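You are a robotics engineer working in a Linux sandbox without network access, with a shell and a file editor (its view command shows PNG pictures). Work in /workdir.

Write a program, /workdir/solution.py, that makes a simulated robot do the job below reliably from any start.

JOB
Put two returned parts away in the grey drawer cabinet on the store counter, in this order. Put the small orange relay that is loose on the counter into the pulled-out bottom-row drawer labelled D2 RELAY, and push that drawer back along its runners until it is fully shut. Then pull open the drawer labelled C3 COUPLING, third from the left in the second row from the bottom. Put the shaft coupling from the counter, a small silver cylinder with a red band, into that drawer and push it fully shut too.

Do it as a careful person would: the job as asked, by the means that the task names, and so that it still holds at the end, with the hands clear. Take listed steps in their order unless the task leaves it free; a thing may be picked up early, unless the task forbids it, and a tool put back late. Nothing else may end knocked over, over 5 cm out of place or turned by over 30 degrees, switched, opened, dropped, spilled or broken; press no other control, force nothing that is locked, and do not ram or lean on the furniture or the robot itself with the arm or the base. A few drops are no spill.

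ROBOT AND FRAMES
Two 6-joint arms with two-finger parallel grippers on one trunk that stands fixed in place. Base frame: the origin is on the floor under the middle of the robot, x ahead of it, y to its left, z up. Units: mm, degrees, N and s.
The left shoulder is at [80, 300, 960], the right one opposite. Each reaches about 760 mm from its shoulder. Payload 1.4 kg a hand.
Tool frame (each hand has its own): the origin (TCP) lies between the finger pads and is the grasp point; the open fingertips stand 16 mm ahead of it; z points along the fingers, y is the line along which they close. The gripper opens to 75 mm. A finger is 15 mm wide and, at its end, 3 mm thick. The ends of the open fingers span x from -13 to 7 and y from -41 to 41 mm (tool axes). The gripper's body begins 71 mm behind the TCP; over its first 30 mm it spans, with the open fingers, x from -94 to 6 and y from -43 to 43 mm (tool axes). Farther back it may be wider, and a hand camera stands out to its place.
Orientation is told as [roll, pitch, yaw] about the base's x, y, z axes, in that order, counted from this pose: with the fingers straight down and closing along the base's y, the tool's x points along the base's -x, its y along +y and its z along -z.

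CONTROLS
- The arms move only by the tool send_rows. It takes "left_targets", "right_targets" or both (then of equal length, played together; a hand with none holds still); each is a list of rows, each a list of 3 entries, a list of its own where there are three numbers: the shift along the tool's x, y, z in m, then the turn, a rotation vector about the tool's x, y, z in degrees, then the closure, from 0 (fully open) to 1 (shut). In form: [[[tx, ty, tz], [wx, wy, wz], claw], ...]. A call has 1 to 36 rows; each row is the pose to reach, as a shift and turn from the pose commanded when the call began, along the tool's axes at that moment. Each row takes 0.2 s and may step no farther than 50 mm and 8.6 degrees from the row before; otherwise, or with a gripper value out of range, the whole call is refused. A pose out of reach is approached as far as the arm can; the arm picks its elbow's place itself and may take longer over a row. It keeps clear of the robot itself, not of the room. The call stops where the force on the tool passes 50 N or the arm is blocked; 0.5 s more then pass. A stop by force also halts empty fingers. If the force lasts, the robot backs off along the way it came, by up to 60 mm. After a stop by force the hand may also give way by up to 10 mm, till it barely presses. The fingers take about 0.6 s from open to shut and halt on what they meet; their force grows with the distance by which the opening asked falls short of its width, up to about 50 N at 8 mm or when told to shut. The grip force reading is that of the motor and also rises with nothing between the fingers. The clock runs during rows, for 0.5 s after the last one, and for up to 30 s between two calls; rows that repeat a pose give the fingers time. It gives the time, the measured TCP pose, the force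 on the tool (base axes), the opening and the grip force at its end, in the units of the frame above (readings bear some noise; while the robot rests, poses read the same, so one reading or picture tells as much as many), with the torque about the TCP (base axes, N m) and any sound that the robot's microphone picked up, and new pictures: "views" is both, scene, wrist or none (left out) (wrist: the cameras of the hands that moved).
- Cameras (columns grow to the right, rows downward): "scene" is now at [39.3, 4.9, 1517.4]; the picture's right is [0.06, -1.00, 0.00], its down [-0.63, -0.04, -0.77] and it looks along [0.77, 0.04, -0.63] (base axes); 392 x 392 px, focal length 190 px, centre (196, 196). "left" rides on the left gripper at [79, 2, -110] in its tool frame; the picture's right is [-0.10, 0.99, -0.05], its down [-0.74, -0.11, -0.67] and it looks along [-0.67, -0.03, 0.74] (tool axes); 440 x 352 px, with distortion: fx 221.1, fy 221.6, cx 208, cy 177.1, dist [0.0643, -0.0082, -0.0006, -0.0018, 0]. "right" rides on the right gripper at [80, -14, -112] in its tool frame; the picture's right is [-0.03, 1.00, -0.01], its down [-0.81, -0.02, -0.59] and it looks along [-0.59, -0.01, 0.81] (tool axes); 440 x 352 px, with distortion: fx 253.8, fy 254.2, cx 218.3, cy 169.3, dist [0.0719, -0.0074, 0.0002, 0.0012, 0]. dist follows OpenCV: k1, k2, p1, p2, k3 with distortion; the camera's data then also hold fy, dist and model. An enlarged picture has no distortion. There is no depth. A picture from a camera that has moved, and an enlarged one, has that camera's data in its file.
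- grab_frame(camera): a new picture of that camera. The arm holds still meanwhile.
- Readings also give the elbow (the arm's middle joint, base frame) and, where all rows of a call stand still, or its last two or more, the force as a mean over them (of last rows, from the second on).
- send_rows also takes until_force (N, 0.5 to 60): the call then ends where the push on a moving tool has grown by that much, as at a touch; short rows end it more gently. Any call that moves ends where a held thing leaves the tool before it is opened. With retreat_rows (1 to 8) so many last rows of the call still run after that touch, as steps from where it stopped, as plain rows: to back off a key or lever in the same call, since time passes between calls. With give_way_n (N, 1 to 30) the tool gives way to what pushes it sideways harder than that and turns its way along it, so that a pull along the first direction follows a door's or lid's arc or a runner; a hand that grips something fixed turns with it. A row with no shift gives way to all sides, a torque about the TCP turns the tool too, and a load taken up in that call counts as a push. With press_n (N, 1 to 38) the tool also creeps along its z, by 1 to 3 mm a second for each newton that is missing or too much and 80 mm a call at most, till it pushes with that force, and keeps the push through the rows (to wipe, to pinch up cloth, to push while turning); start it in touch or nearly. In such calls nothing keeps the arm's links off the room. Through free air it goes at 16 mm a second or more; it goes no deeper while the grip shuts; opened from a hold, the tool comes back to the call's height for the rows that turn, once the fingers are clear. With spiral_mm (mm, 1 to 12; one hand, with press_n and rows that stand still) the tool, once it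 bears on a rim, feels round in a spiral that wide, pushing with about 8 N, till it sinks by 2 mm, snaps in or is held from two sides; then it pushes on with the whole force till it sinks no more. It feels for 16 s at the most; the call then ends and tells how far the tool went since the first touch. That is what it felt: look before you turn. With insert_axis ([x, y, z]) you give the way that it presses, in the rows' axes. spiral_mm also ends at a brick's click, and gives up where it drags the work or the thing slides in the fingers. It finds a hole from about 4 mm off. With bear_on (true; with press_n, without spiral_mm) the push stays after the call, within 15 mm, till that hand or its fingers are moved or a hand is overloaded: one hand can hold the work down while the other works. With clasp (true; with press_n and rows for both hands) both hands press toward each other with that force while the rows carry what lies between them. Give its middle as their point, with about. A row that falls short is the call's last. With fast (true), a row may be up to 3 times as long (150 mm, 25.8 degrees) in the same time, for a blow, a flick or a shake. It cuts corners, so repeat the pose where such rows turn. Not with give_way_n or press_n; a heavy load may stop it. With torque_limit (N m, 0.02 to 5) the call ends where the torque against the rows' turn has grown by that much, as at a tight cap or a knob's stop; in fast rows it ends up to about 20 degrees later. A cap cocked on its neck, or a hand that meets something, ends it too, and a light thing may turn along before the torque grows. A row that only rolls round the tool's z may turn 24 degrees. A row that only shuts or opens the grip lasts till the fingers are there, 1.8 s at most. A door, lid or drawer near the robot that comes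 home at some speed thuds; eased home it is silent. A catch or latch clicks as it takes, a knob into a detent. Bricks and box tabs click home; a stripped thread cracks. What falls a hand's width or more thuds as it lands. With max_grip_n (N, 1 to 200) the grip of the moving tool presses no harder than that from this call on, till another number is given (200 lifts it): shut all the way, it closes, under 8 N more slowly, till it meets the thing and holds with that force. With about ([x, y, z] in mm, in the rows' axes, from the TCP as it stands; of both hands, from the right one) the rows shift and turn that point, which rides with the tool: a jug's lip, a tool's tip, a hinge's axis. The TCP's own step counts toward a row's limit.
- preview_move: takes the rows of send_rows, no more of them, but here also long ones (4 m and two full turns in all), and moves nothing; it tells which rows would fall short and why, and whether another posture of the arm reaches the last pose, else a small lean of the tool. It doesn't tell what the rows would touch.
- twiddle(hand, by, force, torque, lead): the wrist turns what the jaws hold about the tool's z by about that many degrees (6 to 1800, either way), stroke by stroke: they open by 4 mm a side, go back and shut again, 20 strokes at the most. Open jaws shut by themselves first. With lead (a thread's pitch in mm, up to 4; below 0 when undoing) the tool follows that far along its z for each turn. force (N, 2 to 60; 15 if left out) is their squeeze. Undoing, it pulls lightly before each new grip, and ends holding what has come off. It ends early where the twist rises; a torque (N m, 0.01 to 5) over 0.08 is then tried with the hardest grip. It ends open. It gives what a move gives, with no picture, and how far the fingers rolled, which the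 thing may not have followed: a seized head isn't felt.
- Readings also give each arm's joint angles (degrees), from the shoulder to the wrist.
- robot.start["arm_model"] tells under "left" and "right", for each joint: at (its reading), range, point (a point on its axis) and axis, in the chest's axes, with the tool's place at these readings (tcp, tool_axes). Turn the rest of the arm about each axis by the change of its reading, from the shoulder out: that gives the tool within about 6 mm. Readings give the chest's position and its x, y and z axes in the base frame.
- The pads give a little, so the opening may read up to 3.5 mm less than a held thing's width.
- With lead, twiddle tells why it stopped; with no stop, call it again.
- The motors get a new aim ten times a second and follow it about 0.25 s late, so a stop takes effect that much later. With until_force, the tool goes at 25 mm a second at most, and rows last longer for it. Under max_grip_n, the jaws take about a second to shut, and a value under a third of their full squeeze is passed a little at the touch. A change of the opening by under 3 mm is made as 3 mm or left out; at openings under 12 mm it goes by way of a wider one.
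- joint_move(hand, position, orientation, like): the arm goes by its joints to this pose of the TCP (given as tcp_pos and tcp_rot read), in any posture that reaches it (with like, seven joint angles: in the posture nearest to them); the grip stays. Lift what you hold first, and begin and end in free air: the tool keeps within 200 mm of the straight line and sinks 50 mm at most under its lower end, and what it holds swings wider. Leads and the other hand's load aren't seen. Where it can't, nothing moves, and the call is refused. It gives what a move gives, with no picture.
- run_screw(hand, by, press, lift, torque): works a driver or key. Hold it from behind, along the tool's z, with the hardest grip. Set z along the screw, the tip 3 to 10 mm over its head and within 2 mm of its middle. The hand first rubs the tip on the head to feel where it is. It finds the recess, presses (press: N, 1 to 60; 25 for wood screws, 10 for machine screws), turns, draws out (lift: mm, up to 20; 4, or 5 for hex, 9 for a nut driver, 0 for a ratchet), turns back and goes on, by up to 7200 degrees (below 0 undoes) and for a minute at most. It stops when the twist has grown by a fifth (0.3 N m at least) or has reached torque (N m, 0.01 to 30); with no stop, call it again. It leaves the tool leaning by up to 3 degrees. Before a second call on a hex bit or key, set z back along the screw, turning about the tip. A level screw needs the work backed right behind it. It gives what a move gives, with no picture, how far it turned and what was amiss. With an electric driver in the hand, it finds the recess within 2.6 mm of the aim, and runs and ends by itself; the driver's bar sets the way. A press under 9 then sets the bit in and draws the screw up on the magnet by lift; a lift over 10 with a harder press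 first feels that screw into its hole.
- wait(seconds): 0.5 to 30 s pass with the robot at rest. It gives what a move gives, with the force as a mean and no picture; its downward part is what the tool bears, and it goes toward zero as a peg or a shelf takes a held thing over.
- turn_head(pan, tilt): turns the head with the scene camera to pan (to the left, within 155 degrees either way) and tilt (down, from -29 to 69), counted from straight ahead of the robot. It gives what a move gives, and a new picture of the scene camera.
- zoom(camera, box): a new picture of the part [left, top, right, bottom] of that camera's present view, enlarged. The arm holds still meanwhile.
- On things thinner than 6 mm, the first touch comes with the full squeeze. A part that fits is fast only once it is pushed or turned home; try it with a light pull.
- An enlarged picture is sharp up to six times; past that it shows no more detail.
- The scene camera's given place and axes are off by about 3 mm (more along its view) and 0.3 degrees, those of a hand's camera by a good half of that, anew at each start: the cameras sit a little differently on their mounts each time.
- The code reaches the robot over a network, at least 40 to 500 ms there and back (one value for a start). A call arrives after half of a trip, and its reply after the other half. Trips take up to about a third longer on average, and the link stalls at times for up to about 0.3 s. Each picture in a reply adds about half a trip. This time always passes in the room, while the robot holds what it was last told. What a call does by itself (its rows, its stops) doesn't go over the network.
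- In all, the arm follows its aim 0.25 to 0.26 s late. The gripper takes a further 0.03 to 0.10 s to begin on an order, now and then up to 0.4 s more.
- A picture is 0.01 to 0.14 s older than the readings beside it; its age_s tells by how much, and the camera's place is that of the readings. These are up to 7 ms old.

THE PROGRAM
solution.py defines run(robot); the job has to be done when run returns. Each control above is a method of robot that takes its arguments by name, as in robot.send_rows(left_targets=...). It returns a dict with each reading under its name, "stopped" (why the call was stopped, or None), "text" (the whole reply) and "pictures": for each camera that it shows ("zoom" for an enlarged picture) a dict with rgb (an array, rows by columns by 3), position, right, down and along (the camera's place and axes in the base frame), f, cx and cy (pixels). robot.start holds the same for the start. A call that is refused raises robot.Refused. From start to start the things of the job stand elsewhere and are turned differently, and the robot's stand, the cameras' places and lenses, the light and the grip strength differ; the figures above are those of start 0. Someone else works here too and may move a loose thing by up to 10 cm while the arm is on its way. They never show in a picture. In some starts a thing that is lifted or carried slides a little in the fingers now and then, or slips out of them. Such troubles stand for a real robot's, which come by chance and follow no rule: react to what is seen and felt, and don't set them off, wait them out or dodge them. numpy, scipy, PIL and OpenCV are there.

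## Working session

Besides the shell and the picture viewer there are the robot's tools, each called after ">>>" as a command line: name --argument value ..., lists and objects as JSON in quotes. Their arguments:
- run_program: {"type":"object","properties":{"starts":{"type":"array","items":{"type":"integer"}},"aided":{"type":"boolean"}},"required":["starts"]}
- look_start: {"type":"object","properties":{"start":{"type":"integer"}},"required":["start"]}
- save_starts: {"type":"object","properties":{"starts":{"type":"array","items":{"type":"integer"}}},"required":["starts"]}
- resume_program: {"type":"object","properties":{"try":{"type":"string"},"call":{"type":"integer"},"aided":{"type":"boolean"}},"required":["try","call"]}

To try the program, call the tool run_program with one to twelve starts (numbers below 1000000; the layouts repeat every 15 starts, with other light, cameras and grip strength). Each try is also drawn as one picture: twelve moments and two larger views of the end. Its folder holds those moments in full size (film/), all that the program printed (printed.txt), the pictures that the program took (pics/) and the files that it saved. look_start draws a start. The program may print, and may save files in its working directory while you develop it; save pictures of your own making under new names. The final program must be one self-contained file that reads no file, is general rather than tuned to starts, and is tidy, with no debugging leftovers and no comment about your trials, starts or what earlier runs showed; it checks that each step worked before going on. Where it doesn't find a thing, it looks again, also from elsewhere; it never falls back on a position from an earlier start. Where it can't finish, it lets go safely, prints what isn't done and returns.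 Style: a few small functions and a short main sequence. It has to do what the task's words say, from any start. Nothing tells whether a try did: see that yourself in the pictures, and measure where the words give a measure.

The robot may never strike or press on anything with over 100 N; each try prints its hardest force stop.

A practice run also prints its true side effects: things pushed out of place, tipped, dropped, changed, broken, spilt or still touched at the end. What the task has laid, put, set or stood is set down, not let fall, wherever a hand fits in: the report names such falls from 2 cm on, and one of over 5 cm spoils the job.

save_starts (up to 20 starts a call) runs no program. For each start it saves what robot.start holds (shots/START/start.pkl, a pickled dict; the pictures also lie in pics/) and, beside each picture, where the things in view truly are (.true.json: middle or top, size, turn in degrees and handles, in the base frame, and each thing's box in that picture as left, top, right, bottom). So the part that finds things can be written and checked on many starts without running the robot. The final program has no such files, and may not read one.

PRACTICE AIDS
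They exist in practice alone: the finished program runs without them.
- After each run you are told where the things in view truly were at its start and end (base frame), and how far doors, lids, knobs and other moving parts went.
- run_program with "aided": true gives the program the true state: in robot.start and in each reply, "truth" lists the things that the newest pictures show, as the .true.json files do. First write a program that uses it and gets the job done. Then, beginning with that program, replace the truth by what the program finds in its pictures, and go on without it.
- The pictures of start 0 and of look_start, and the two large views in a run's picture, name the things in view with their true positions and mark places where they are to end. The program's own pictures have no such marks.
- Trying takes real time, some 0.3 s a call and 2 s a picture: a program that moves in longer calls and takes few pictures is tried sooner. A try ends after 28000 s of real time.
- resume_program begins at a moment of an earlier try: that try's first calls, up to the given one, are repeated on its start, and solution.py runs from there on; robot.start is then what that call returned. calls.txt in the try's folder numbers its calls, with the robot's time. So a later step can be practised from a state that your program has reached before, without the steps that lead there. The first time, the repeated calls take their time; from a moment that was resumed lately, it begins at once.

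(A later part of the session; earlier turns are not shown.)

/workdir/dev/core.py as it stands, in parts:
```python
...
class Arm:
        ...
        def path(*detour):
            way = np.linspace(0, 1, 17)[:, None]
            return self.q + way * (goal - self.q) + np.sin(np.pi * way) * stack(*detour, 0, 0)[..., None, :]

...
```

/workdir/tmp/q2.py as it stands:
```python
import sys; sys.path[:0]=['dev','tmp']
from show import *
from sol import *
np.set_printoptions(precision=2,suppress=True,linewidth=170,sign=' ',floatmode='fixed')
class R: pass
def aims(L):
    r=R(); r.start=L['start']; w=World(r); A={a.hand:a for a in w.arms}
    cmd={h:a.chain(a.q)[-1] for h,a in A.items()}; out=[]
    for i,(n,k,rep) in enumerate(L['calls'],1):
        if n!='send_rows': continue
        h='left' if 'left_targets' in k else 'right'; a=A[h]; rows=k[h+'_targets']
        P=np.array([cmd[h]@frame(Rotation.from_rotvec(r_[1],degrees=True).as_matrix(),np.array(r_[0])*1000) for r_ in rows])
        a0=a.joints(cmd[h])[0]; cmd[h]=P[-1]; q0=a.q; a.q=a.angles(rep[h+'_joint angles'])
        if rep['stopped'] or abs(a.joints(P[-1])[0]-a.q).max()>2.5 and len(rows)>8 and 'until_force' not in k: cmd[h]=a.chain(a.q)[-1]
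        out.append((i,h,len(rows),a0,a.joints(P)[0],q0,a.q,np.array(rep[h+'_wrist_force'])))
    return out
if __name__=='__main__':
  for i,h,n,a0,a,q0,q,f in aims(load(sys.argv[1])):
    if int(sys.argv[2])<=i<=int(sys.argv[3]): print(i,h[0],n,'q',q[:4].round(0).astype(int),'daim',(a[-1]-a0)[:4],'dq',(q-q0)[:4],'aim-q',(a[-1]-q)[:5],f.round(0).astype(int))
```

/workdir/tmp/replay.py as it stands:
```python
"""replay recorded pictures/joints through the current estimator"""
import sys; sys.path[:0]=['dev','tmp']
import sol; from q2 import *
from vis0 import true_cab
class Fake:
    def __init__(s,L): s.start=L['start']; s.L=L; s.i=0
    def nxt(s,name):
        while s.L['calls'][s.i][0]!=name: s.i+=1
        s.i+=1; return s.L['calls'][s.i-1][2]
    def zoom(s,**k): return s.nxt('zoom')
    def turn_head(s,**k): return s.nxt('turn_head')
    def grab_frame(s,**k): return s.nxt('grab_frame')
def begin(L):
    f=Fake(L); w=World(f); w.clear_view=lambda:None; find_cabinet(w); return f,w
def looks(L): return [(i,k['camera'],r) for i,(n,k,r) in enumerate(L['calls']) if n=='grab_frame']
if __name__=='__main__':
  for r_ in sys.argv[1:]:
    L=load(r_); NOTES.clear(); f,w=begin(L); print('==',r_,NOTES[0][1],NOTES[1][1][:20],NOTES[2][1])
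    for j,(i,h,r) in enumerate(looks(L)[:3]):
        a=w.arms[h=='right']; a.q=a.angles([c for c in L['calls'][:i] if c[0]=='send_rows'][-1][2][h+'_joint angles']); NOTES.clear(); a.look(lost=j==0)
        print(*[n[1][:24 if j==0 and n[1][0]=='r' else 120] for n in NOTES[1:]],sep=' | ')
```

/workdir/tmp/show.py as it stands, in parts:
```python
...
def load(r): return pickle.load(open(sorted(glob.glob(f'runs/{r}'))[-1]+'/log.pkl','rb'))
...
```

>>> run_program --starts '[104,100,102,108,109,112,116,105,106,110,111,14]' --aided true

```text
start 104: the program ran to its end; ended at 351 s after 171 calls; force stops 0; side effects: none; picture: runs/017_start104/film.png
truly, at the start (base frame, mm): timer relay middle [360.0, -116.0, 817.0], turned -36.0 degrees; electrics cabinet drawer d-two middle [585.0, -25.0, 843.0], slid to 129.9 (shut 0.0, open 140.0); electrics cabinet drawer c-three middle [713.0, -165.0, 952.0], slid to 0.0 (shut 0.0, open 140.0); shaft coupling middle [311.0, -152.0, 815.0], turned 16.0 degrees; issue card middle [381.0, 241.0, 800.0], turned -87.0 degrees; pre-inked stamp middle [309.0, 430.0, 832.0], turned -91.0 degrees; electrics cabinet drawer d-four middle [710.0, -303.0, 843.0], slid to 0.0 (shut 0.0, open 140.0); electrics cabinet drawer c-four middle [710.0, -303.0, 952.0], slid to 0.0 (shut 0.0, open 140.0); fittings cabinet drawer d-four middle [719.0, 306.0, 840.0], slid to 0.0 (shut 0.0, open 141.0); fittings cabinet drawer c-four middle [719.0, 306.0, 944.0], slid to 0.0 (shut 0.0, open 141.0); electrics cabinet drawer d-three middle [713.0, -165.0, 843.0], slid to 0.0 (shut 0.0, open 140.0); electrics cabinet drawer b-four middle [710.0, -303.0, 1061.0], slid to 0.0 (shut 0.0, open 140.0); plug-in relay middle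 [587.0, 3.0, 836.0], turned -5.0 degrees; camera cable middle [623.0, -569.0, 804.0]; fittings cabinet drawer b-four middle [719.0, 306.0, 1048.0], slid to 0.0 (shut 0.0, open 141.0); fittings cabinet drawer d-three middle [721.0, 447.0, 840.0], slid to 0.0 (shut 0.0, open 141.0)
truly, at the end (base frame, mm): electrics cabinet drawer d-two middle [715.0, -27.0, 843.0], slid to -0.0 (shut 0.0, open 140.0); electrics cabinet drawer c-three middle [713.0, -165.0, 952.0], slid to -0.0 (shut 0.0, open 140.0); shaft coupling middle [743.0, -167.0, 943.0], turned -25.0 degrees; pre-inked stamp middle [309.0, 430.0, 832.0], turned -91.0 degrees; issue card middle [381.0, 241.0, 800.0], turned -87.0 degrees; fittings cabinet drawer a-three middle [721.0, 447.0, 1151.0], slid to 0.0 (shut 0.0, open 141.0); electrics cabinet drawer b-four middle [710.0, -303.0, 1061.0], slid to 0.0 (shut 0.0, open 140.0); electrics cabinet drawer a-four middle [710.0, -303.0, 1169.0], slid to 0.0 (shut 0.0, open 140.0); fittings cabinet drawer b-three middle [721.0, 447.0, 1048.0], slid to 0.0 (shut 0.0, open 141.0)
truly, parts that move: electrics cabinet drawer d-two slides from 0 (shut) to 140 (open) mm: 129.9 at the start, -0 to 129.9 on the way, -0 at the end; electrics cabinet drawer c-three slides from 0 (shut) to 140 (open) mm: 0 at the start, 0 to 140.2 on the way, -0 at the end; electrics cabinet drawer d-four slides from 0 (shut) to 140 (open) mm: 0 at the start, 0 to 0 on the way, 0 at the end; electrics cabinet drawer c-four slides from 0 (shut) to 140 (open) mm: 0 at the start, 0 to 0 on the way, 0 at the end; fittings cabinet drawer d-four slides from 0 (shut) to 141 (open) mm: 0 at the start, 0 to 0 on the way, 0 at the end; fittings cabinet drawer c-four slides from 0 (shut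) to 141 (open) mm: 0 at the start, 0 to 0 on the way, 0 at the end; electrics cabinet drawer d-three slides from 0 (shut) to 140 (open) mm: 0 at the start, 0 to 0 on the way, 0 at the end; electrics cabinet drawer b-four slides from 0 (shut) to 140 (open) mm: 0 at the start, 0 to 0 on the way, 0 at the end

start 100: the program ran to its end; ended at 384 s after 178 calls; force stops 0; side effects: none; picture: runs/017_start100/film.png
truly, at the start (base frame, mm): timer relay middle [437.0, 271.0, 795.0], turned 172.0 degrees; electrics cabinet drawer d-two middle [534.0, 369.0, 821.0], slid to 132.7 (shut 0.0, open 140.0); electrics cabinet drawer c-three middle [731.0, 334.0, 931.0], slid to 0.0 (shut 0.0, open 140.0); shaft coupling middle [527.0, 223.0, 793.0], turned 57.0 degrees; issue card middle [206.0, 467.0, 777.0], turned -48.0 degrees; electrics cabinet drawer c-two middle [638.0, 451.0, 931.0], slid to 0.0 (shut 0.0, open 140.0); electrics cabinet drawer d-one middle [545.0, 569.0, 821.0], slid to 0.0 (shut 0.0, open 140.0); electrics cabinet drawer b-two middle [638.0, 451.0, 1041.0], slid to 0.0 (shut 0.0, open 140.0); electrics cabinet drawer d-three middle [731.0, 334.0, 821.0], slid to 0.0 (shut 0.0, open 140.0); electrics cabinet drawer b-one middle [545.0, 569.0, 1041.0], slid to 0.0 (shut 0.0, open 140.0); electrics cabinet drawer b-three middle [731.0, 334.0, 1041.0], slid to 0.0 (shut 0.0, open 140.0); electrics cabinet drawer a-two middle [638.0, 451.0, 1151.0], slid to 0.0 (shut 0.0, open 140.0); electrics cabinet drawer a-one middle [545.0, 569.0, 1151.0], slid to 0.0 (shut 0.0, open 140.0); fittings cabinet drawer c-four middle [422.0, 727.0, 919.0], slid to 0.0 (shut 0.0, open 139.0); electrics cabinet drawer a-three middle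 [731.0, 334.0, 1151.0], slid to 0.0 (shut 0.0, open 140.0); electrics cabinet drawer c-four middle [824.0, 216.0, 931.0], slid to 0.0 (shut 0.0, open 140.0)
truly, at the end (base frame, mm): electrics cabinet drawer d-two middle [638.0, 451.0, 821.0], slid to -0.0 (shut 0.0, open 140.0); electrics cabinet drawer c-three middle [731.0, 334.0, 931.0], slid to -0.0 (shut 0.0, open 140.0); shaft coupling middle [749.0, 344.0, 922.0], turned 57.0 degrees; electrics cabinet drawer a-one middle [545.0, 569.0, 1151.0], slid to 0.0 (shut 0.0, open 140.0); electrics cabinet drawer b-one middle [545.0, 569.0, 1041.0], slid to 0.0 (shut 0.0, open 140.0); fittings cabinet drawer a-four middle [422.0, 727.0, 1122.0], slid to 0.0 (shut 0.0, open 139.0); fittings cabinet drawer b-four middle [422.0, 727.0, 1021.0], slid to 0.0 (shut 0.0, open 139.0); electrics cabinet drawer c-one middle [545.0, 569.0, 931.0], slid to 0.0 (shut 0.0, open 140.0); electrics cabinet drawer a-two middle [638.0, 451.0, 1151.0], slid to 0.0 (shut 0.0, open 140.0); issue card middle [206.0, 467.0, 777.0], turned -48.0 degrees; electrics cabinet drawer b-two middle [638.0, 451.0, 1041.0], slid to 0.0 (shut 0.0, open 140.0); fittings cabinet drawer c-four middle [422.0, 727.0, 919.0], slid to 0.0 (shut 0.0, open 139.0); fittings cabinet drawer a-three middle [336.0, 835.0, 1122.0], slid to 0.0 (shut 0.0, open 139.0); electrics cabinet drawer c-two middle [638.0, 451.0, 931.0], slid to 0.0 (shut 0.0, open 140.0); pre-inked stamp middle [155.0, 662.0, 809.0], turned -52.0 degrees; electrics cabinet drawer d-one middle [545.0, 569.0, 821.0], slid to 0.0 (shut 0.0, open 140.0)
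truly, parts that move: electrics cabinet drawer d-two slides from 0 (shut) to 140 (open) mm: 132.7 at the start, -0 to 132.8 on the way, -0 at the end; electrics cabinet drawer c-three slides from 0 (shut) to 140 (open) mm: 0 at the start, 0 to 140.2 on the way, -0 at the end; electrics cabinet drawer c-two slides from 0 (shut) to 140 (open) mm: 0 at the start, 0 to 0 on the way, 0 at the end; electrics cabinet drawer d-one slides from 0 (shut) to 140 (open) mm: 0 at the start, 0 to 0 on the way, 0 at the end; electrics cabinet drawer b-two slides from 0 (shut) to 140 (open) mm: 0 at the start, 0 to 0 on the way, 0 at the end; electrics cabinet drawer d-three slides from 0 (shut) to 140 (open) mm: 0 at the start, 0 to 0 on the way, 0 at the end; electrics cabinet drawer b-one slides from 0 (shut) to 140 (open) mm: 0 at the start, 0 to 0 on the way, 0 at the end; electrics cabinet drawer b-three slides from 0 (shut) to 140 (open) mm: 0 at the start, 0 to 0 on the way, 0 at the end

start 102: the program ran to its end; ended at 340 s after 191 calls; force stops 0; side effects: smalls1 d2 was changed; picture: runs/017_start102/film.png
truly, at the start (base frame, mm): timer relay middle [391.0, -51.0, 810.0], turned -9.0 degrees; electrics cabinet drawer d-two middle [606.0, -34.0, 833.0], slid to 137.3 (shut 0.0, open 149.0); electrics cabinet drawer c-three middle [728.0, -196.0, 934.0], slid to 0.0 (shut 0.0, open 149.0); shaft coupling middle [511.0, -153.0, 810.0], turned -6.0 degrees; issue card middle [445.0, 264.0, 793.0], turned -92.0 degrees; pre-inked stamp middle [543.0, 443.0, 825.0], turned -96.0 degrees; plug-in relay middle [604.0, -64.0, 828.0], turned -11.0 degrees; electrics cabinet drawer c-four middle [713.0, -344.0, 934.0], slid to 0.0 (shut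 0.0, open 149.0); electrics cabinet drawer d-four middle [713.0, -344.0, 833.0], slid to 0.0 (shut 0.0, open 149.0); electrics cabinet drawer d-three middle [728.0, -196.0, 833.0], slid to 0.0 (shut 0.0, open 149.0); electrics cabinet drawer b-four middle [713.0, -344.0, 1035.0], slid to 0.0 (shut 0.0, open 149.0); camera cable middle [603.0, -584.0, 797.0]; plug-in relay middle [611.0, -4.0, 828.0], turned -10.0 degrees; electrics cabinet drawer b-three middle [728.0, -196.0, 1035.0], slid to 0.0 (shut 0.0, open 149.0); fittings cabinet drawer c-four middle [786.0, 301.0, 937.0], slid to 0.0 (shut 0.0, open 141.0); fittings cabinet drawer d-four middle [786.0, 301.0, 834.0], slid to 0.0 (shut 0.0, open 141.0)
truly, at the end (base frame, mm): timer relay middle [391.0, -51.0, 810.0], turned -9.0 degrees; electrics cabinet drawer d-two middle [606.0, -34.0, 833.0], slid to 137.3 (shut 0.0, open 149.0); electrics cabinet drawer c-three middle [728.0, -196.0, 934.0], slid to 0.0 (shut 0.0, open 149.0); shaft coupling middle [511.0, -153.0, 810.0], turned -6.0 degrees; electrics cabinet drawer a-four middle [713.0, -344.0, 1136.0], slid to 0.0 (shut 0.0, open 149.0)
truly, parts that move: electrics cabinet drawer d-two slides from 0 (shut) to 149 (open) mm: 137.3 at the start, 137.3 to 137.3 on the way, 137.3 at the end; electrics cabinet drawer c-three slides from 0 (shut) to 149 (open) mm: 0 at the start, 0 to 0 on the way, 0 at the end; electrics cabinet drawer c-four slides from 0 (shut) to 149 (open) mm: 0 at the start, 0 to 0 on the way, 0 at the end; electrics cabinet drawer d-four slides from 0 (shut) to 149 (open) mm: 0 at the start, 0 to 0 on the way, 0 at the end; electrics cabinet drawer d-three slides from 0 (shut) to 149 (open) mm: 0 at the start, 0 to 0 on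 the way, 0 at the end; electrics cabinet drawer b-four slides from 0 (shut) to 149 (open) mm: 0 at the start, 0 to 0 on the way, 0 at the end; electrics cabinet drawer b-three slides from 0 (shut) to 149 (open) mm: 0 at the start, 0 to 0 on the way, 0 at the end; fittings cabinet drawer c-four slides from 0 (shut) to 141 (open) mm: 0 at the start, 0 to 0 on the way, 0 at the end
Trying again: the relay is not to be seen on the counter.
Trying again: the relay is not to be seen on the counter.
Trying again: the relay is not to be seen on the counter.
Trying again: the relay is not to be seen on the counter.
Trying again: the relay is not to be seen on the counter.
Stopped, as the relay is not to be seen on the counter. Not done: put the relay into D2, shut D2, put the coupling into C3, shut C3.

start 108: the program ran to its end; ended at 324 s after 177 calls; force stops 0; side effects: timer relay was let fall 3 cm into its place; picture: runs/017_start108/film.png
truly, at the start (base frame, mm): timer relay middle [540.0, -190.0, 803.0], turned -53.0 degrees; electrics cabinet drawer d-two middle [770.0, -148.0, 828.0], slid to 145.5 (shut 0.0, open 146.0); electrics cabinet drawer c-three middle [910.0, -288.0, 935.0], slid to 0.0 (shut 0.0, open 146.0); shaft coupling middle [566.0, -283.0, 801.0], turned 14.0 degrees; pre-inked stamp middle [577.0, 302.0, 817.0], turned -92.0 degrees; issue card middle [599.0, 115.0, 785.0], turned -88.0 degrees
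truly, at the end (base frame, mm): timer relay middle [964.0, -175.0, 821.0], turned 8.0 degrees; electrics cabinet drawer d-two middle [915.0, -154.0, 828.0], slid to -0.0 (shut 0.0, open 146.0); electrics cabinet drawer c-three middle [910.0, -288.0, 935.0], slid to -0.0 (shut 0.0, open 146.0); shaft coupling middle [954.0, -314.0, 927.0], turned 20.0 degrees; pre-inked stamp middle [577.0, 302.0, 817.0], turned -92.0 degrees
truly, parts that move: electrics cabinet drawer d-two slides from 0 (shut) to 146 (open) mm: 145.5 at the start, -0 to 145.5 on the way, -0 at the end; electrics cabinet drawer c-three slides from 0 (shut) to 146 (open) mm: 0 at the start, 0 to 145.5 on the way, -0 at the end; electrics cabinet drawer b-three slides from 0 (shut) to 146 (open) mm: 0 at the start, 0 to 0 on the way, 0 at the end; electrics cabinet drawer b-two slides from 0 (shut) to 146 (open) mm: 0 at the start, 0 to 0 on the way, 0 at the end; electrics cabinet drawer a-three slides from 0 (shut) to 146 (open) mm: 0 at the start, 0 to 0 on the way, 0 at the end; electrics cabinet drawer c-two slides from 0 (shut) to 146 (open) mm: 0 at the start, 0 to 0 on the way, 0 at the end; electrics cabinet drawer a-two slides from 0 (shut) to 146 (open) mm: 0 at the start, 0 to 0 on the way, 0 at the end; electrics cabinet drawer b-four slides from 0 (shut) to 146 (open) mm: 0 at the start, 0 to 0 on the way, 0 at the end

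start 109: the program ran to its end; ended at 358 s after 194 calls; force stops 1, the hardest at 50 N; side effects: timer relay was let fall 3 cm into its place; shaft coupling was let fall 3 cm into its place; picture: runs/017_start109/film.png
truly, at the start (base frame, mm): timer relay middle [419.0, -115.0, 895.0], turned 81.0 degrees; electrics cabinet drawer d-two middle [714.0, -30.0, 922.0], slid to 143.7 (shut 0.0, open 144.0); electrics cabinet drawer c-three middle [865.0, -189.0, 1038.0], slid to 0.0 (shut 0.0, open 144.0); shaft coupling middle [438.0, -174.0, 896.0], turned 12.0 degrees; issue card middle [461.0, 270.0, 876.0], turned -84.0 degrees; pre-inked stamp middle [402.0, 475.0, 912.0], turned -88.0 degrees
truly, at the end (base frame, mm): electrics cabinet drawer d-two middle [858.0, -24.0, 922.0], slid to -0.0 (shut 0.0, open 144.0); electrics cabinet drawer c-three middle [865.0, -189.0, 1038.0], slid to -0.0 (shut 0.0, open 144.0); shaft coupling middle [929.0, -224.0, 1032.0], turned 17.0 degrees; pre-inked stamp middle [402.0, 475.0, 912.0], turned -88.0 degrees; issue card middle [461.0, 270.0, 876.0], turned -84.0 degrees
truly, parts that move: electrics cabinet drawer d-two slides from 0 (shut) to 144 (open) mm: 143.7 at the start, -0 to 143.7 on the way, -0 at the end; electrics cabinet drawer c-three slides from 0 (shut) to 144 (open) mm: 0 at the start, 0 to 143.7 on the way, -0 at the end; electrics cabinet drawer b-three slides from 0 (shut) to 144 (open) mm: 0 at the start, 0 to 0 on the way, 0 at the end; electrics cabinet drawer b-two slides from 0 (shut) to 144 (open) mm: 0 at the start, 0 to 0 on the way, 0 at the end; electrics cabinet drawer c-two slides from 0 (shut) to 144 (open) mm: 0 at the start, 0 to 0 on the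 way, 0 at the end; electrics cabinet drawer a-three slides from 0 (shut) to 144 (open) mm: 0 at the start, 0 to 0 on the way, 0 at the end; electrics cabinet drawer a-two slides from 0 (shut) to 144 (open) mm: 0 at the start, 0 to 0 on the way, 0 at the end; electrics cabinet drawer d-three slides from 0 (shut) to 144 (open) mm: 0 at the start, 0 to 0 on the way, 0 at the end
Trying again: the fingers did not close on the relay.

start 112: the program ran to its end; ended at 415 s after 178 calls; force stops 0; side effects: shaft coupling was let fall 3 cm into its place; picture: runs/017_start112/film.png
truly, at the start (base frame, mm): timer relay middle [367.0, 61.0, 889.0], turned -82.0 degrees; electrics cabinet drawer d-two middle [680.0, 112.0, 917.0], slid to 138.8 (shut 0.0, open 147.0); electrics cabinet drawer c-three middle [816.0, -40.0, 1036.0], slid to 0.0 (shut 0.0, open 147.0); shaft coupling middle [399.0, -48.0, 888.0], turned -19.0 degrees; issue card middle [445.0, 401.0, 870.0], turned -87.0 degrees
truly, at the end (base frame, mm): timer relay middle [844.0, 114.0, 910.0], turned -2.0 degrees; electrics cabinet drawer d-two middle [818.0, 109.0, 917.0], slid to -0.0 (shut 0.0, open 147.0); electrics cabinet drawer c-three middle [816.0, -40.0, 1036.0], slid to -0.0 (shut 0.0, open 147.0); shaft coupling middle [860.0, -42.0, 1028.0], turned -16.0 degrees; pre-inked stamp middle [375.0, 609.0, 906.0], turned -91.0 degrees; issue card middle [445.0, 401.0, 870.0], turned -87.0 degrees
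truly, parts that move: electrics cabinet drawer d-two slides from 0 (shut) to 147 (open) mm: 138.8 at the start, -0 to 138.8 on the way, -0 at the end; electrics cabinet drawer c-three slides from 0 (shut) to 147 (open) mm: 0 at the start, 0 to 147 on the way, -0 at the end; electrics cabinet drawer b-one slides from 0 (shut) to 147 (open) mm: 0 at the start, 0 to 0 on the way, 0 at the end; electrics cabinet drawer b-two slides from 0 (shut) to 147 (open) mm: 0 at the start, 0 to 0 on the way, 0 at the end; electrics cabinet drawer c-one slides from 0 (shut) to 147 (open) mm: 0 at the start, 0 to 0 on the way, 0 at the end; electrics cabinet drawer c-two slides from 0 (shut) to 147 (open) mm: 0 at the start, 0 to 0 on the way, 0 at the end; electrics cabinet drawer a-one slides from 0 (shut) to 147 (open) mm: 0 at the start, 0 to 0 on the way, 0 at the end; electrics cabinet drawer a-two slides from 0 (shut) to 147 (open) mm: 0 at the start, 0 to 0 on the way, 0 at the end

start 116: the program ran to its end; ended at 375 s after 174 calls; force stops 0; side effects: shaft coupling was let fall 3 cm into its place; picture: runs/017_start116/film.png
truly, at the start (base frame, mm): timer relay middle [466.0, 99.0, 915.0], turned 14.0 degrees; electrics cabinet drawer d-two middle [684.0, 166.0, 942.0], slid to 144.6 (shut 0.0, open 148.0); electrics cabinet drawer c-three middle [845.0, 36.0, 1060.0], slid to 0.0 (shut 0.0, open 148.0); shaft coupling middle [565.0, -7.0, 913.0], turned -13.0 degrees; issue card middle [409.0, 420.0, 896.0], turned -79.0 degrees; pre-inked stamp middle [477.0, 641.0, 932.0], turned -83.0 degrees
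truly, at the end (base frame, mm): timer relay middle [875.0, 191.0, 936.0], turned -33.0 degrees; electrics cabinet drawer d-two middle [828.0, 183.0, 942.0], slid to -0.0 (shut 0.0, open 148.0); electrics cabinet drawer c-three middle [845.0, 36.0, 1060.0], slid to -0.0 (shut 0.0, open 148.0); shaft coupling middle [898.0, 77.0, 1051.0], turned -11.0 degrees; issue card middle [409.0, 420.0, 896.0], turned -79.0 degrees; pre-inked stamp middle [477.0, 641.0, 932.0], turned -83.0 degrees
truly, parts that move: electrics cabinet drawer d-two slides from 0 (shut) to 148 (open) mm: 144.6 at the start, -0 to 144.6 on the way, -0 at the end; electrics cabinet drawer c-three slides from 0 (shut) to 148 (open) mm: 0 at the start, 0 to 147.9 on the way, -0 at the end; electrics cabinet drawer b-one slides from 0 (shut) to 148 (open) mm: 0 at the start, 0 to 0 on the way, 0 at the end; electrics cabinet drawer b-two slides from 0 (shut) to 148 (open) mm: 0 at the start, 0 to 0 on the way, 0 at the end; electrics cabinet drawer c-one slides from 0 (shut) to 148 (open) mm: 0 at the start, 0 to 0 on the way, 0 at the end; electrics cabinet drawer c-two slides from 0 (shut) to 148 (open) mm: 0 at the start, 0 to 0 on the way, -0 at the end; electrics cabinet drawer a-one slides from 0 (shut) to 148 (open) mm: -0 at the start, -0 to -0 on the way, -0 at the end; electrics cabinet drawer a-two slides from 0 (shut) to 148 (open) mm: 0 at the start, 0 to 0 on the way, 0 at the end
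Trying again: the relay is no longer where it was seen.

start 105: the program ran to its end; ended at 361 s after 174 calls; force stops 0; side effects: none; picture: runs/017_start105/film.png
truly, at the start (base frame, mm): timer relay middle [427.0, -32.0, 918.0], turned -46.0 degrees; electrics cabinet drawer d-two middle [656.0, -9.0, 943.0], slid to 156.1 (shut 0.0, open 156.0); electrics cabinet drawer c-three middle [816.0, -170.0, 1057.0], slid to 0.0 (shut 0.0, open 156.0); shaft coupling middle [515.0, -160.0, 917.0], turned 7.0 degrees; issue card middle [421.0, 296.0, 898.0], turned -85.0 degrees; pre-inked stamp middle [463.0, 509.0, 935.0], turned -89.0 degrees
truly, at the end (base frame, mm): timer relay middle [855.0, -10.0, 937.0], turned -50.0 degrees; electrics cabinet drawer d-two middle [812.0, -5.0, 943.0], slid to -0.0 (shut 0.0, open 156.0); electrics cabinet drawer c-three middle [816.0, -170.0, 1057.0], slid to -0.0 (shut 0.0, open 156.0); shaft coupling middle [888.0, -160.0, 1047.0], turned -53.0 degrees; pre-inked stamp middle [463.0, 509.0, 935.0], turned -89.0 degrees; issue card middle [421.0, 296.0, 898.0], turned -85.0 degrees
truly, parts that move: electrics cabinet drawer d-two slides from 0 (shut) to 156 (open) mm: 156.1 at the start, -0 to 156.1 on the way, -0 at the end; electrics cabinet drawer c-three slides from 0 (shut) to 156 (open) mm: 0 at the start, 0 to 156.1 on the way, -0 at the end; electrics cabinet drawer b-three slides from 0 (shut) to 156 (open) mm: 0 at the start, 0 to 0 on the way, 0 at the end; electrics cabinet drawer b-two slides from 0 (shut) to 156 (open) mm: 0 at the start, 0 to 0 on the way, 0 at the end; electrics cabinet drawer c-two slides from 0 (shut) to 156 (open) mm: 0 at the start, 0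 to 0 on the way, 0 at the end; electrics cabinet drawer a-three slides from 0 (shut) to 156 (open) mm: 0 at the start, 0 to 0 on the way, 0 at the end; electrics cabinet drawer a-two slides from 0 (shut) to 156 (open) mm: 0 at the start, 0 to 0 on the way, 0 at the end; electrics cabinet drawer d-three slides from 0 (shut) to 156 (open) mm: 0 at the start, 0 to 0 on the way, 0 at the end

start 106: the program ran to its end; ended at 315 s after 172 calls; force stops 0; side effects: shaft coupling was let fall 2 cm into its place; picture: runs/017_start106/film.png
truly, at the start (base frame, mm): timer relay middle [536.0, -132.0, 827.0], turned 8.0 degrees; electrics cabinet drawer d-two middle [636.0, -23.0, 852.0], slid to 141.0 (shut 0.0, open 141.0); electrics cabinet drawer c-three middle [771.0, -167.0, 961.0], slid to 0.0 (shut 0.0, open 141.0); shaft coupling middle [462.0, -162.0, 826.0], turned -8.0 degrees; issue card middle [441.0, 250.0, 809.0], turned -88.0 degrees; pre-inked stamp middle [482.0, 441.0, 842.0], turned -92.0 degrees; electrics cabinet drawer d-four middle [765.0, -305.0, 852.0], slid to 0.0 (shut 0.0, open 141.0); electrics cabinet drawer c-four middle [765.0, -305.0, 961.0], slid to -0.0 (shut 0.0, open 141.0); camera cable middle [628.0, -595.0, 813.0]; fittings cabinet drawer d-four middle [788.0, 307.0, 850.0], slid to 0.0 (shut 0.0, open 144.0); electrics cabinet drawer d-three middle [771.0, -167.0, 852.0], slid to 0.0 (shut 0.0, open 141.0); fittings cabinet drawer c-four middle [788.0, 307.0, 956.0], slid to 0.0 (shut 0.0, open 144.0); electrics cabinet drawer b-four middle [765.0, -305.0, 1070.0], slid to 0.0 (shut 0.0, open 141.0); fittings cabinet drawer d-three middle [794.0, 451.0, 850.0], slid to 0.0 (shut 0.0, open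 144.0); fittings cabinet drawer b-four middle [788.0, 307.0, 1062.0], slid to 0.0 (shut 0.0, open 144.0); electrics cabinet drawer d-one middle [783.0, 109.0, 852.0], slid to 0.0 (shut 0.0, open 141.0)
truly, at the end (base frame, mm): timer relay middle [799.0, -33.0, 845.0], turned -4.0 degrees; electrics cabinet drawer d-two middle [777.0, -29.0, 852.0], slid to 0.0 (shut 0.0, open 141.0); electrics cabinet drawer c-three middle [771.0, -167.0, 961.0], slid to -0.0 (shut 0.0, open 141.0); shaft coupling middle [821.0, -181.0, 954.0], turned 2.0 degrees; pre-inked stamp middle [482.0, 441.0, 842.0], turned -92.0 degrees; issue card middle [441.0, 250.0, 809.0], turned -88.0 degrees
truly, parts that move: electrics cabinet drawer d-two slides from 0 (shut) to 141 (open) mm: 141 at the start, -0 to 141 on the way, 0 at the end; electrics cabinet drawer c-three slides from 0 (shut) to 141 (open) mm: 0 at the start, 0 to 141 on the way, -0 at the end; electrics cabinet drawer d-four slides from 0 (shut) to 141 (open) mm: 0 at the start, 0 to 0 on the way, 0 at the end; electrics cabinet drawer c-four slides from 0 (shut) to 141 (open) mm: -0 at the start, -0 to -0 on the way, -0 at the end; fittings cabinet drawer d-four slides from 0 (shut) to 144 (open) mm: 0 at the start, 0 to 0 on the way, 0 at the end; electrics cabinet drawer d-three slides from 0 (shut) to 141 (open) mm: 0 at the start, 0 to 0 on the way, 0 at the end; fittings cabinet drawer c-four slides from 0 (shut) to 144 (open) mm: 0 at the start, 0 to 0 on the way, 0 at the end; electrics cabinet drawer b-four slides from 0 (shut) to 141 (open) mm: 0 at the start, 0 to 0 on the way, 0 at the end

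start 110: the program ran to its end; ended at 370 s after 173 calls; force stops 0; side effects: none; picture: runs/017_start110/film.png
truly, at the start (base frame, mm): timer relay middle [390.0, -342.0, 923.0], turned 10.0 degrees; electrics cabinet drawer d-two middle [630.0, -474.0, 947.0], slid to 163.6 (shut 0.0, open 164.0); electrics cabinet drawer c-three middle [636.0, -708.0, 1057.0], slid to 0.0 (shut 0.0, open 164.0); shaft coupling middle [321.0, -372.0, 923.0], turned -27.0 degrees
truly, at the end (base frame, mm): timer relay middle [758.0, -599.0, 942.0], turned -40.0 degrees; electrics cabinet drawer d-two middle [749.0, -586.0, 947.0], slid to -0.0 (shut 0.0, open 164.0); electrics cabinet drawer c-three middle [636.0, -708.0, 1057.0], slid to -0.0 (shut 0.0, open 164.0); shaft coupling middle [660.0, -757.0, 1052.0], turned -43.0 degrees; electrics cabinet drawer b-four middle [522.0, -829.0, 1168.0], slid to 0.0 (shut 0.0, open 164.0); electrics cabinet drawer c-four middle [522.0, -829.0, 1057.0], slid to -0.0 (shut 0.0, open 164.0)
truly, parts that move: electrics cabinet drawer d-two slides from 0 (shut) to 164 (open) mm: 163.6 at the start, -0 to 163.6 on the way, -0 at the end; electrics cabinet drawer c-three slides from 0 (shut) to 164 (open) mm: 0 at the start, 0 to 163.6 on the way, -0 at the end; electrics cabinet drawer b-four slides from 0 (shut) to 164 (open) mm: 0 at the start, 0 to 0 on the way, 0 at the end; electrics cabinet drawer c-four slides from 0 (shut) to 164 (open) mm: -0 at the start, -0 to -0 on the way, -0 at the end; electrics cabinet drawer b-three slides from 0 (shut) to 164 (open) mm: 0 at the start, 0 to 0 on the way, 0 at the end; electrics cabinet drawer b-two slides from 0 (shut) to 164 (open) mm: 0 at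 the start, 0 to 0 on the way, 0 at the end; electrics cabinet drawer c-two slides from 0 (shut) to 164 (open) mm: 0 at the start, 0 to 0 on the way, 0 at the end; electrics cabinet drawer a-three slides from 0 (shut) to 164 (open) mm: 0 at the start, 0 to 0 on the way, 0 at the end

start 111: the program ran to its end; ended at 408 s after 180 calls; force stops 0; side effects: none; picture: runs/017_start111/film.png
truly, at the start (base frame, mm): timer relay middle [177.0, -584.0, 947.0], turned -24.0 degrees; electrics cabinet drawer d-two middle [215.0, -784.0, 976.0], slid to 167.1 (shut 0.0, open 167.0); electrics cabinet drawer c-three middle [80.0, -964.0, 1101.0], slid to 0.0 (shut 0.0, open 167.0); shaft coupling middle [21.0, -671.0, 945.0], turned -70.0 degrees; issue card middle [484.0, -545.0, 927.0], turned -171.0 degrees; pre-inked stamp middle [704.0, -576.0, 964.0], turned -175.0 degrees
truly, at the end (base frame, mm): electrics cabinet drawer d-two middle [230.0, -951.0, 976.0], slid to -0.0 (shut 0.0, open 167.0); electrics cabinet drawer c-three middle [80.0, -964.0, 1101.0], slid to -0.0 (shut 0.0, open 167.0); issue card middle [484.0, -545.0, 927.0], turned -171.0 degrees
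truly, parts that move: electrics cabinet drawer d-two slides from 0 (shut) to 167 (open) mm: 167.1 at the start, -0 to 167.1 on the way, -0 at the end; electrics cabinet drawer c-three slides from 0 (shut) to 167 (open) mm: 0 at the start, 0 to 167.1 on the way, -0 at the end; electrics cabinet drawer b-three slides from 0 (shut) to 167 (open) mm: 0 at the start, 0 to 0 on the way, 0 at the end; electrics cabinet drawer b-two slides from 0 (shut) to 167 (open) mm: 0 at the start, 0 to 0 on the way, 0 at the end; electrics cabinet drawer c-two slides from 0 (shut) to 167 (open) mm: 0 at the start, 0 to 0 on the way, 0 at the end; electrics cabinet drawer a-three slides from 0 (shut) to 167 (open) mm: 0 at the start, 0 to 0 on the way, 0 at the end; electrics cabinet drawer a-two slides from 0 (shut) to 167 (open) mm: 0 at the start, 0 to 0 on the way, 0 at the end; electrics cabinet drawer b-four slides from 0 (shut) to 167 (open) mm: 0 at the start, 0 to 0 on the way, 0 at the end

start 14: the program ran to its end; ended at 347 s after 173 calls; force stops 0; side effects: none; picture: runs/017_start14/film.png
truly, at the start (base frame, mm): timer relay middle [360.0, -116.0, 817.0], turned -36.0 degrees; electrics cabinet drawer d-two middle [585.0, -25.0, 843.0], slid to 129.9 (shut 0.0, open 140.0); electrics cabinet drawer c-three middle [713.0, -165.0, 952.0], slid to 0.0 (shut 0.0, open 140.0); shaft coupling middle [311.0, -152.0, 815.0], turned 16.0 degrees; issue card middle [381.0, 241.0, 800.0], turned -87.0 degrees; pre-inked stamp middle [309.0, 430.0, 832.0], turned -91.0 degrees; electrics cabinet drawer d-four middle [710.0, -303.0, 843.0], slid to 0.0 (shut 0.0, open 140.0); plug-in relay middle [585.0, -53.0, 836.0], turned -6.0 degrees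; electrics cabinet drawer c-four middle [710.0, -303.0, 952.0], slid to 0.0 (shut 0.0, open 140.0); fittings cabinet drawer d-four middle [719.0, 306.0, 840.0], slid to 0.0 (shut 0.0, open 141.0); fittings cabinet drawer c-four middle [719.0, 306.0, 944.0], slid to 0.0 (shut 0.0, open 141.0); electrics cabinet drawer d-three middle [713.0, -165.0, 843.0], slid to 0.0 (shut 0.0, open 140.0); plug-in relay middle [587.0, 3.0, 836.0], turned -5.0 degrees; camera cable middle [623.0, -569.0, 804.0]; electrics cabinet drawer b-four middle [710.0, -303.0, 1061.0], slid to 0.0 (shut 0.0, open 140.0); fittings cabinet drawer b-four middle [719.0, 306.0, 1048.0], slid to 0.0 (shut 0.0, open 141.0)
truly, at the end (base frame, mm): timer relay middle [739.0, -30.0, 836.0], turned -92.0 degrees; electrics cabinet drawer d-two middle [715.0, -27.0, 843.0], slid to -0.0 (shut 0.0, open 140.0); electrics cabinet drawer c-three middle [713.0, -165.0, 952.0], slid to -0.0 (shut 0.0, open 140.0); shaft coupling middle [744.0, -168.0, 943.0], turned -27.0 degrees; pre-inked stamp middle [309.0, 430.0, 832.0], turned -91.0 degrees; issue card middle [381.0, 241.0, 800.0], turned -87.0 degrees; fittings cabinet drawer a-three middle [721.0, 447.0, 1151.0], slid to 0.0 (shut 0.0, open 141.0); electrics cabinet drawer b-four middle [710.0, -303.0, 1061.0], slid to 0.0 (shut 0.0, open 140.0); electrics cabinet drawer a-four middle [710.0, -303.0, 1169.0], slid to 0.0 (shut 0.0, open 140.0); fittings cabinet drawer b-three middle [721.0, 447.0, 1048.0], slid to 0.0 (shut 0.0, open 141.0)
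truly, parts that move: electrics cabinet drawer d-two slides from 0 (shut) to 140 (open) mm: 129.9 at the start, -0 to 129.9 on the way, -0 at the end; electrics cabinet drawer c-three slides from 0 (shut) to 140 (open) mm: 0 at the start, 0 to 140.2 on the way, -0 at the end; electrics cabinet drawer d-four slides from 0 (shut) to 140 (open) mm: 0 at the start, 0 to 0 on the way, 0 at the end; electrics cabinet drawer c-four slides from 0 (shut) to 140 (open) mm: 0 at the start, 0 to 0 on the way, 0 at the end; fittings cabinet drawer d-four slides from 0 (shut) to 141 (open) mm: 0 at the start, 0 to 0 on the way, 0 at the end; fittings cabinet drawer c-four slides from 0 (shut) to 141 (open) mm: 0 at the start, 0 to 0 on the way, 0 at the end; electrics cabinet drawer d-three slides from 0 (shut) to 140 (open) mm: 0 at the start, 0 to 0 on the way, 0 at the end; electrics cabinet drawer b-four slides from 0 (shut) to 140 (open) mm: 0 at the start, 0 to 0 on the way, 0 at the end
```

```bash
cd /workdir && cat tmp/truth.py dev/truth.py 2>/dev/null | head -30; grep -A14 'def true_cab' dev/vis0.py tmp/vis0.py 2>/dev/null | cut -d- -f2- | cut -c1-200
```

```text
import json,pickle,numpy as np
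def load(s):
    T={}
    for c in ['scene','left','right']:
        for t in json.load(open(f'/workdir/shots/{s%15}/pics/000_{c}.true.json'))['things']: T[t['name']]=t
    d=pickle.load(open(f'/workdir/shots/{s%15}/start.pkl','rb'))
    D=T['electrics cabinet drawer d-two'];C=T['electrics cabinet drawer c-three']
    v=np.array(D['centre'])-D['handles'][0]+np.array(C['centre'])-C['handles'][0]
    yaw=np.degrees(np.arctan2(v[1],v[0]))*.4+.6*np.degrees(np.arctan2(-D['axis'][1],-D['axis'][0]))
    return d,dict(T=T,D=D,C=C,yaw=yaw,relay=T['timer relay'],coup=T['shaft coupling'],z0=T['timer relay']['foot_top_z'][0],travel=D['shut_open'][1])
dev/vis0.py:def true_cab(s):
    from truth import load
    d, t = load(s)
    yaw=t['yaw']; a=rot((0,0,1),yaw)[:,0]; b=rot((0,0,1),yaw)[:,1]
    hD=np.array(t['D']['handles'][0]);hC=np.array(t['C']['handles'][0])
    return np.r_[hD + a*t['D']['now'], yaw, t['travel']/150, (hD-hC)@b/150, (hC[2]-hD[2])/110, t['D']['now'], 0]

SHAPE=np.array([24.76,26.37,27.95,0.45])
def scene_fit(s,L):
    V=[View(e['pic']) for e in L if e['tag'] in('quad','d2')]
    c0=true_cab(s); c=c0.copy(); dr=np.zeros(2)
    for reach in (16,10,6,4):
        M=[ridges(v,*handles(c,SHAPE),reach,nudge(v.T,np.r_[0,0,0,dr[0],0,dr[1]])) for v in V]
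        def f(x):
            cc=np.r_[x[:4],c0[4],x[4:7],0]; X,_=handles(cc,SHAPE)
```

```bash
cd /workdir && head -12 runs/017_start102/notes.txt | cut -c1-130; grep -B4 -A14 TROUBLE runs/017_start109/notes.txt | grep -v '^left\|^right' | cut -c1-150; python3 tmp/ev.py 017 | sed 's/servo\[[^]]*\] //g; s/017_start//' | cut -c1-230; python3 - <<'E'
import sys; sys.path[:0]=['dev','tmp']
from replay import *
L=load('017_start102'); Z=[r['pictures']['zoom']['rgb'] for n,k,r in L['calls'] if n=='zoom'][:9]
im=np.vstack([np.hstack(Z[3*i:3*i+3]) for i in range(3)]); print(im.shape,[k for n,k,r in L['calls'] if n=='turn_head'])
cv2.imwrite('tmp/a.png',cv2.resize(im[:,:,::-1],(800,800),interpolation=cv2.INTER_AREA))
E
```

```text
1 move [388.1 299.0 1070.0] [-1.184 0.3 0.715] 0 [-1.184 0.3 0.715]
2 move [383.3 -297.5 1070.0] [-1.131 -0.729 0.1] 0 [-1.131 -0.729 0.1]
2 travel left [30.0 -30.0 15.0 55.0 0.0 0.0] [-0.0 -0.1 0.1 0.1 0.0 0.0] [128.1 128.0 127.7 127.1 126.3 125.1 123.7 116.5 109.2]
3 travel right [-30.0 -30.0 15.0 55.0 0.0 0.0] [0.0 -0.0 -0.1 0.1 0.0 0.0] [128.1 128.0 127.6 127.0 126.1 125.0 123.5 116.2 109.2]
14 grid 60 14.18
14 travel left [51.1 -29.8 14.8 55.0 0.0 0.0] [-0.1 0.0 0.1 0.1 0.0 0.0] [110.4 109.6 108.9 108.5 108.3 108.3 108.5 109.0 109.7]
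20 refine 161 161 0.12 1.40 [8.6 -4.8 1.179] [727.1 594.7 792.3 -5.8 0.945 0.943]
20 travel left [71.5 -30.0 15.0 55.0 0.0 0.0] [-0.1 0.1 -0.0 -0.1 0.0 0.0] [111.9 112.3 112.8 113.4 114.0 114.6 115.0 115.4 115.7]
22 out D2 -0.28 0.71
22 travel left [51.8 47.1 -53.7 78.5 -41.9 63.9] [-0.1 -0.0 0.1 0.1 0.0 0.0] [116.7 145.4 174.7 185.8 185.2 182.9 179.0 173.5 166.
24 look
24 lost [2.0 5.4 4.6 4.7] [-11.5 8.4 -5.0 -2.5 -10.0 -5.0 5.5 2.0 0.0 6.0 2.0 0.0]
90 move [-8.6 0.0 59.2] [-0.5 0.6 2.5] 0 [-0.5 0.6 2.5]
91 nudge [3.6 0.2 0.2] 10.88
92 nudge [2.3 0.827 0.3] 11.22
93 nudge [1.9 -0.1 -0.1] 27.61
94 TROUBLE t: 172.0
94 nudge [-0.2 -0.704 0.0] 10.73
97 move [-61.3 0.864 68.4] [0.7 -0.1 -0.3] 0 [0.7 -0.1 -0.3]
97 travel right [-30.0 -30.0 15.0 55.0 0.0 0.0] [-0.1 -0.0 -0.1 0.1 0.0 0.0] [24.6 61.0 50.5 92.7 99.8 101.4 100.7 98.0 93.2]
99 out D2 0.18 0.71
99 travel right [-5.6 19.2 -34.1 66.0 23.4 -22.5] [0.0 -0.1 0.0 0.0 0.0 0.0] [93.3 96.2 98.5 100.1 101.1 101.4 101.0 99.9 98.2]
--
185 move [-7.7 -164.2 174.1] [-0.2 0.3 1.6] 0 [-0.2 0.3 1.6]
186 nudge [3.4 0.2 -1.205] 10.94
187 nudge [3.2 0.2 1.261] 10.90
188 nudge [1.5 0.1 -1.069] 20.19
189 TROUBLE t: 345.8
189 nudge [-0.5 1.150 0.724] 7.16
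192 move [-60.5 -162.3 175.9] [1.7 -0.868 -1.237] 0 [1.7 -0.868 -1.237]
192 travel right [-30.0 -30.0 15.0 55.0 0.0 0.0] [0.1 -0.1 0.0 0.0 0.0 0.0] [69.8 85.1 98.2 101.2 102.8 102.9 101.7 99.0 95.0]
194 out C3 -0.28 0.73
194 cpu 95.68
14 173 off[-3 2 4] in[-1 -3 4] 46:[128 -0 0 31 10] err[3 -2 -3] t6 off[-0 0 -0] in[-0 0 1] 137:[128 -0 -0 33 15] err[4 -2 -1] t6
100 178 off[-1 1 0] in[-1 -0 3] 45:[129 0 -0 32 16] err[-1 -0 -3] t5 off[0 3 -2] in[-1 1 2] 141:[128 -0 -0 33 15] err[-1 -3 0] t2
102 191 !70:resync !72:resync !74:resync !75:the relay is not to be seen on the counter !98:the relay is not to be seen on the counter !116:resync !118:resync !120:resync !121:the relay is not to be seen on the counter !144:the re
104 171 off[-2 1 -0] in[-0 0 1] 45:[127 -1 -0 30 11] err[1 -3 0] t7 off[-0 0 -3] in[-1 -0 2] 135:[128 0 -0 33 14] err[4 -1 0] t5
105 174 off[-2 2 1] in[0 -2 1] 46:[130 -10 39 26 16] err[3 -0 -2] t11 off[-0 1 -0] inNONE 138:[135 -15 37 18 21] err[0 -3 -2] t18
106 172 off[-0 0 0] in[-0 -0 0] 45:[120 0 0 35 15] err[-1 -3 -1] t2 off[-0 1 -2] in[-2 0 3] 132:[138 -15 31 25 19] err[2 -2 -1] t12
108 177 off[-2 -2 1] in[1 -3 0] 45:[135 -23 11 12 30] err[-4 -2 -6] t26 off[0 1 -3] in[-1 -1 2] 140:[138 -32 9 13 29] err[-6 2 -2] t22
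109 194 off[-0 0 0] !40:the fingers did not close on the relay off[-2 1 1] in[2 -3 -3] 63:[139 -31 9 14 32] err[2 -3 -1] t35 off[-0 2 0] inNONE 158:[138 -37 9 10 34] err[-2 0 -4] t26
110 173 off[-1 1 -1] in[-0 -0 1] 48:[118 -4 -0 40 17] err[-5 -0 -1] t3 off[-3 2 0] in[-0 1 -0] 137:[138 -22 33 32 17] err[0 1 1] t6
111 180 off[2 -1 -4] in[-0 -2 1] 47:[118 0 -0 41 18] err[-6 3 -0] t3 off[-0 -1 -1] in[-1 -1 2] 141:[131 -2 40 28 20] err[4 -5 -4] t10
112 178 off[0 0 0] in[-1 -0 2] 50:[125 0 -1 33 16] err[3 5 -3] t6 off[-1 0 -2] inNONE 141:[135 -10 36 15 28] err[0 2 -3] t22
116 174 !34:the relay is no longer where it was seen off[0 -1 1] in[-1 0 2] 55:[131 5 -41 24 18] err[7 4 -10] t13 off[-1 -2 -2] in[-0 -0 0] 140:[134 43 -29 3 28] err[7 -1 -3] t26
(1176, 1176, 3) [{'pan': 1.7, 'tilt': 40}, {'pan': 40.12226180325443, 'tilt': 42}]
```

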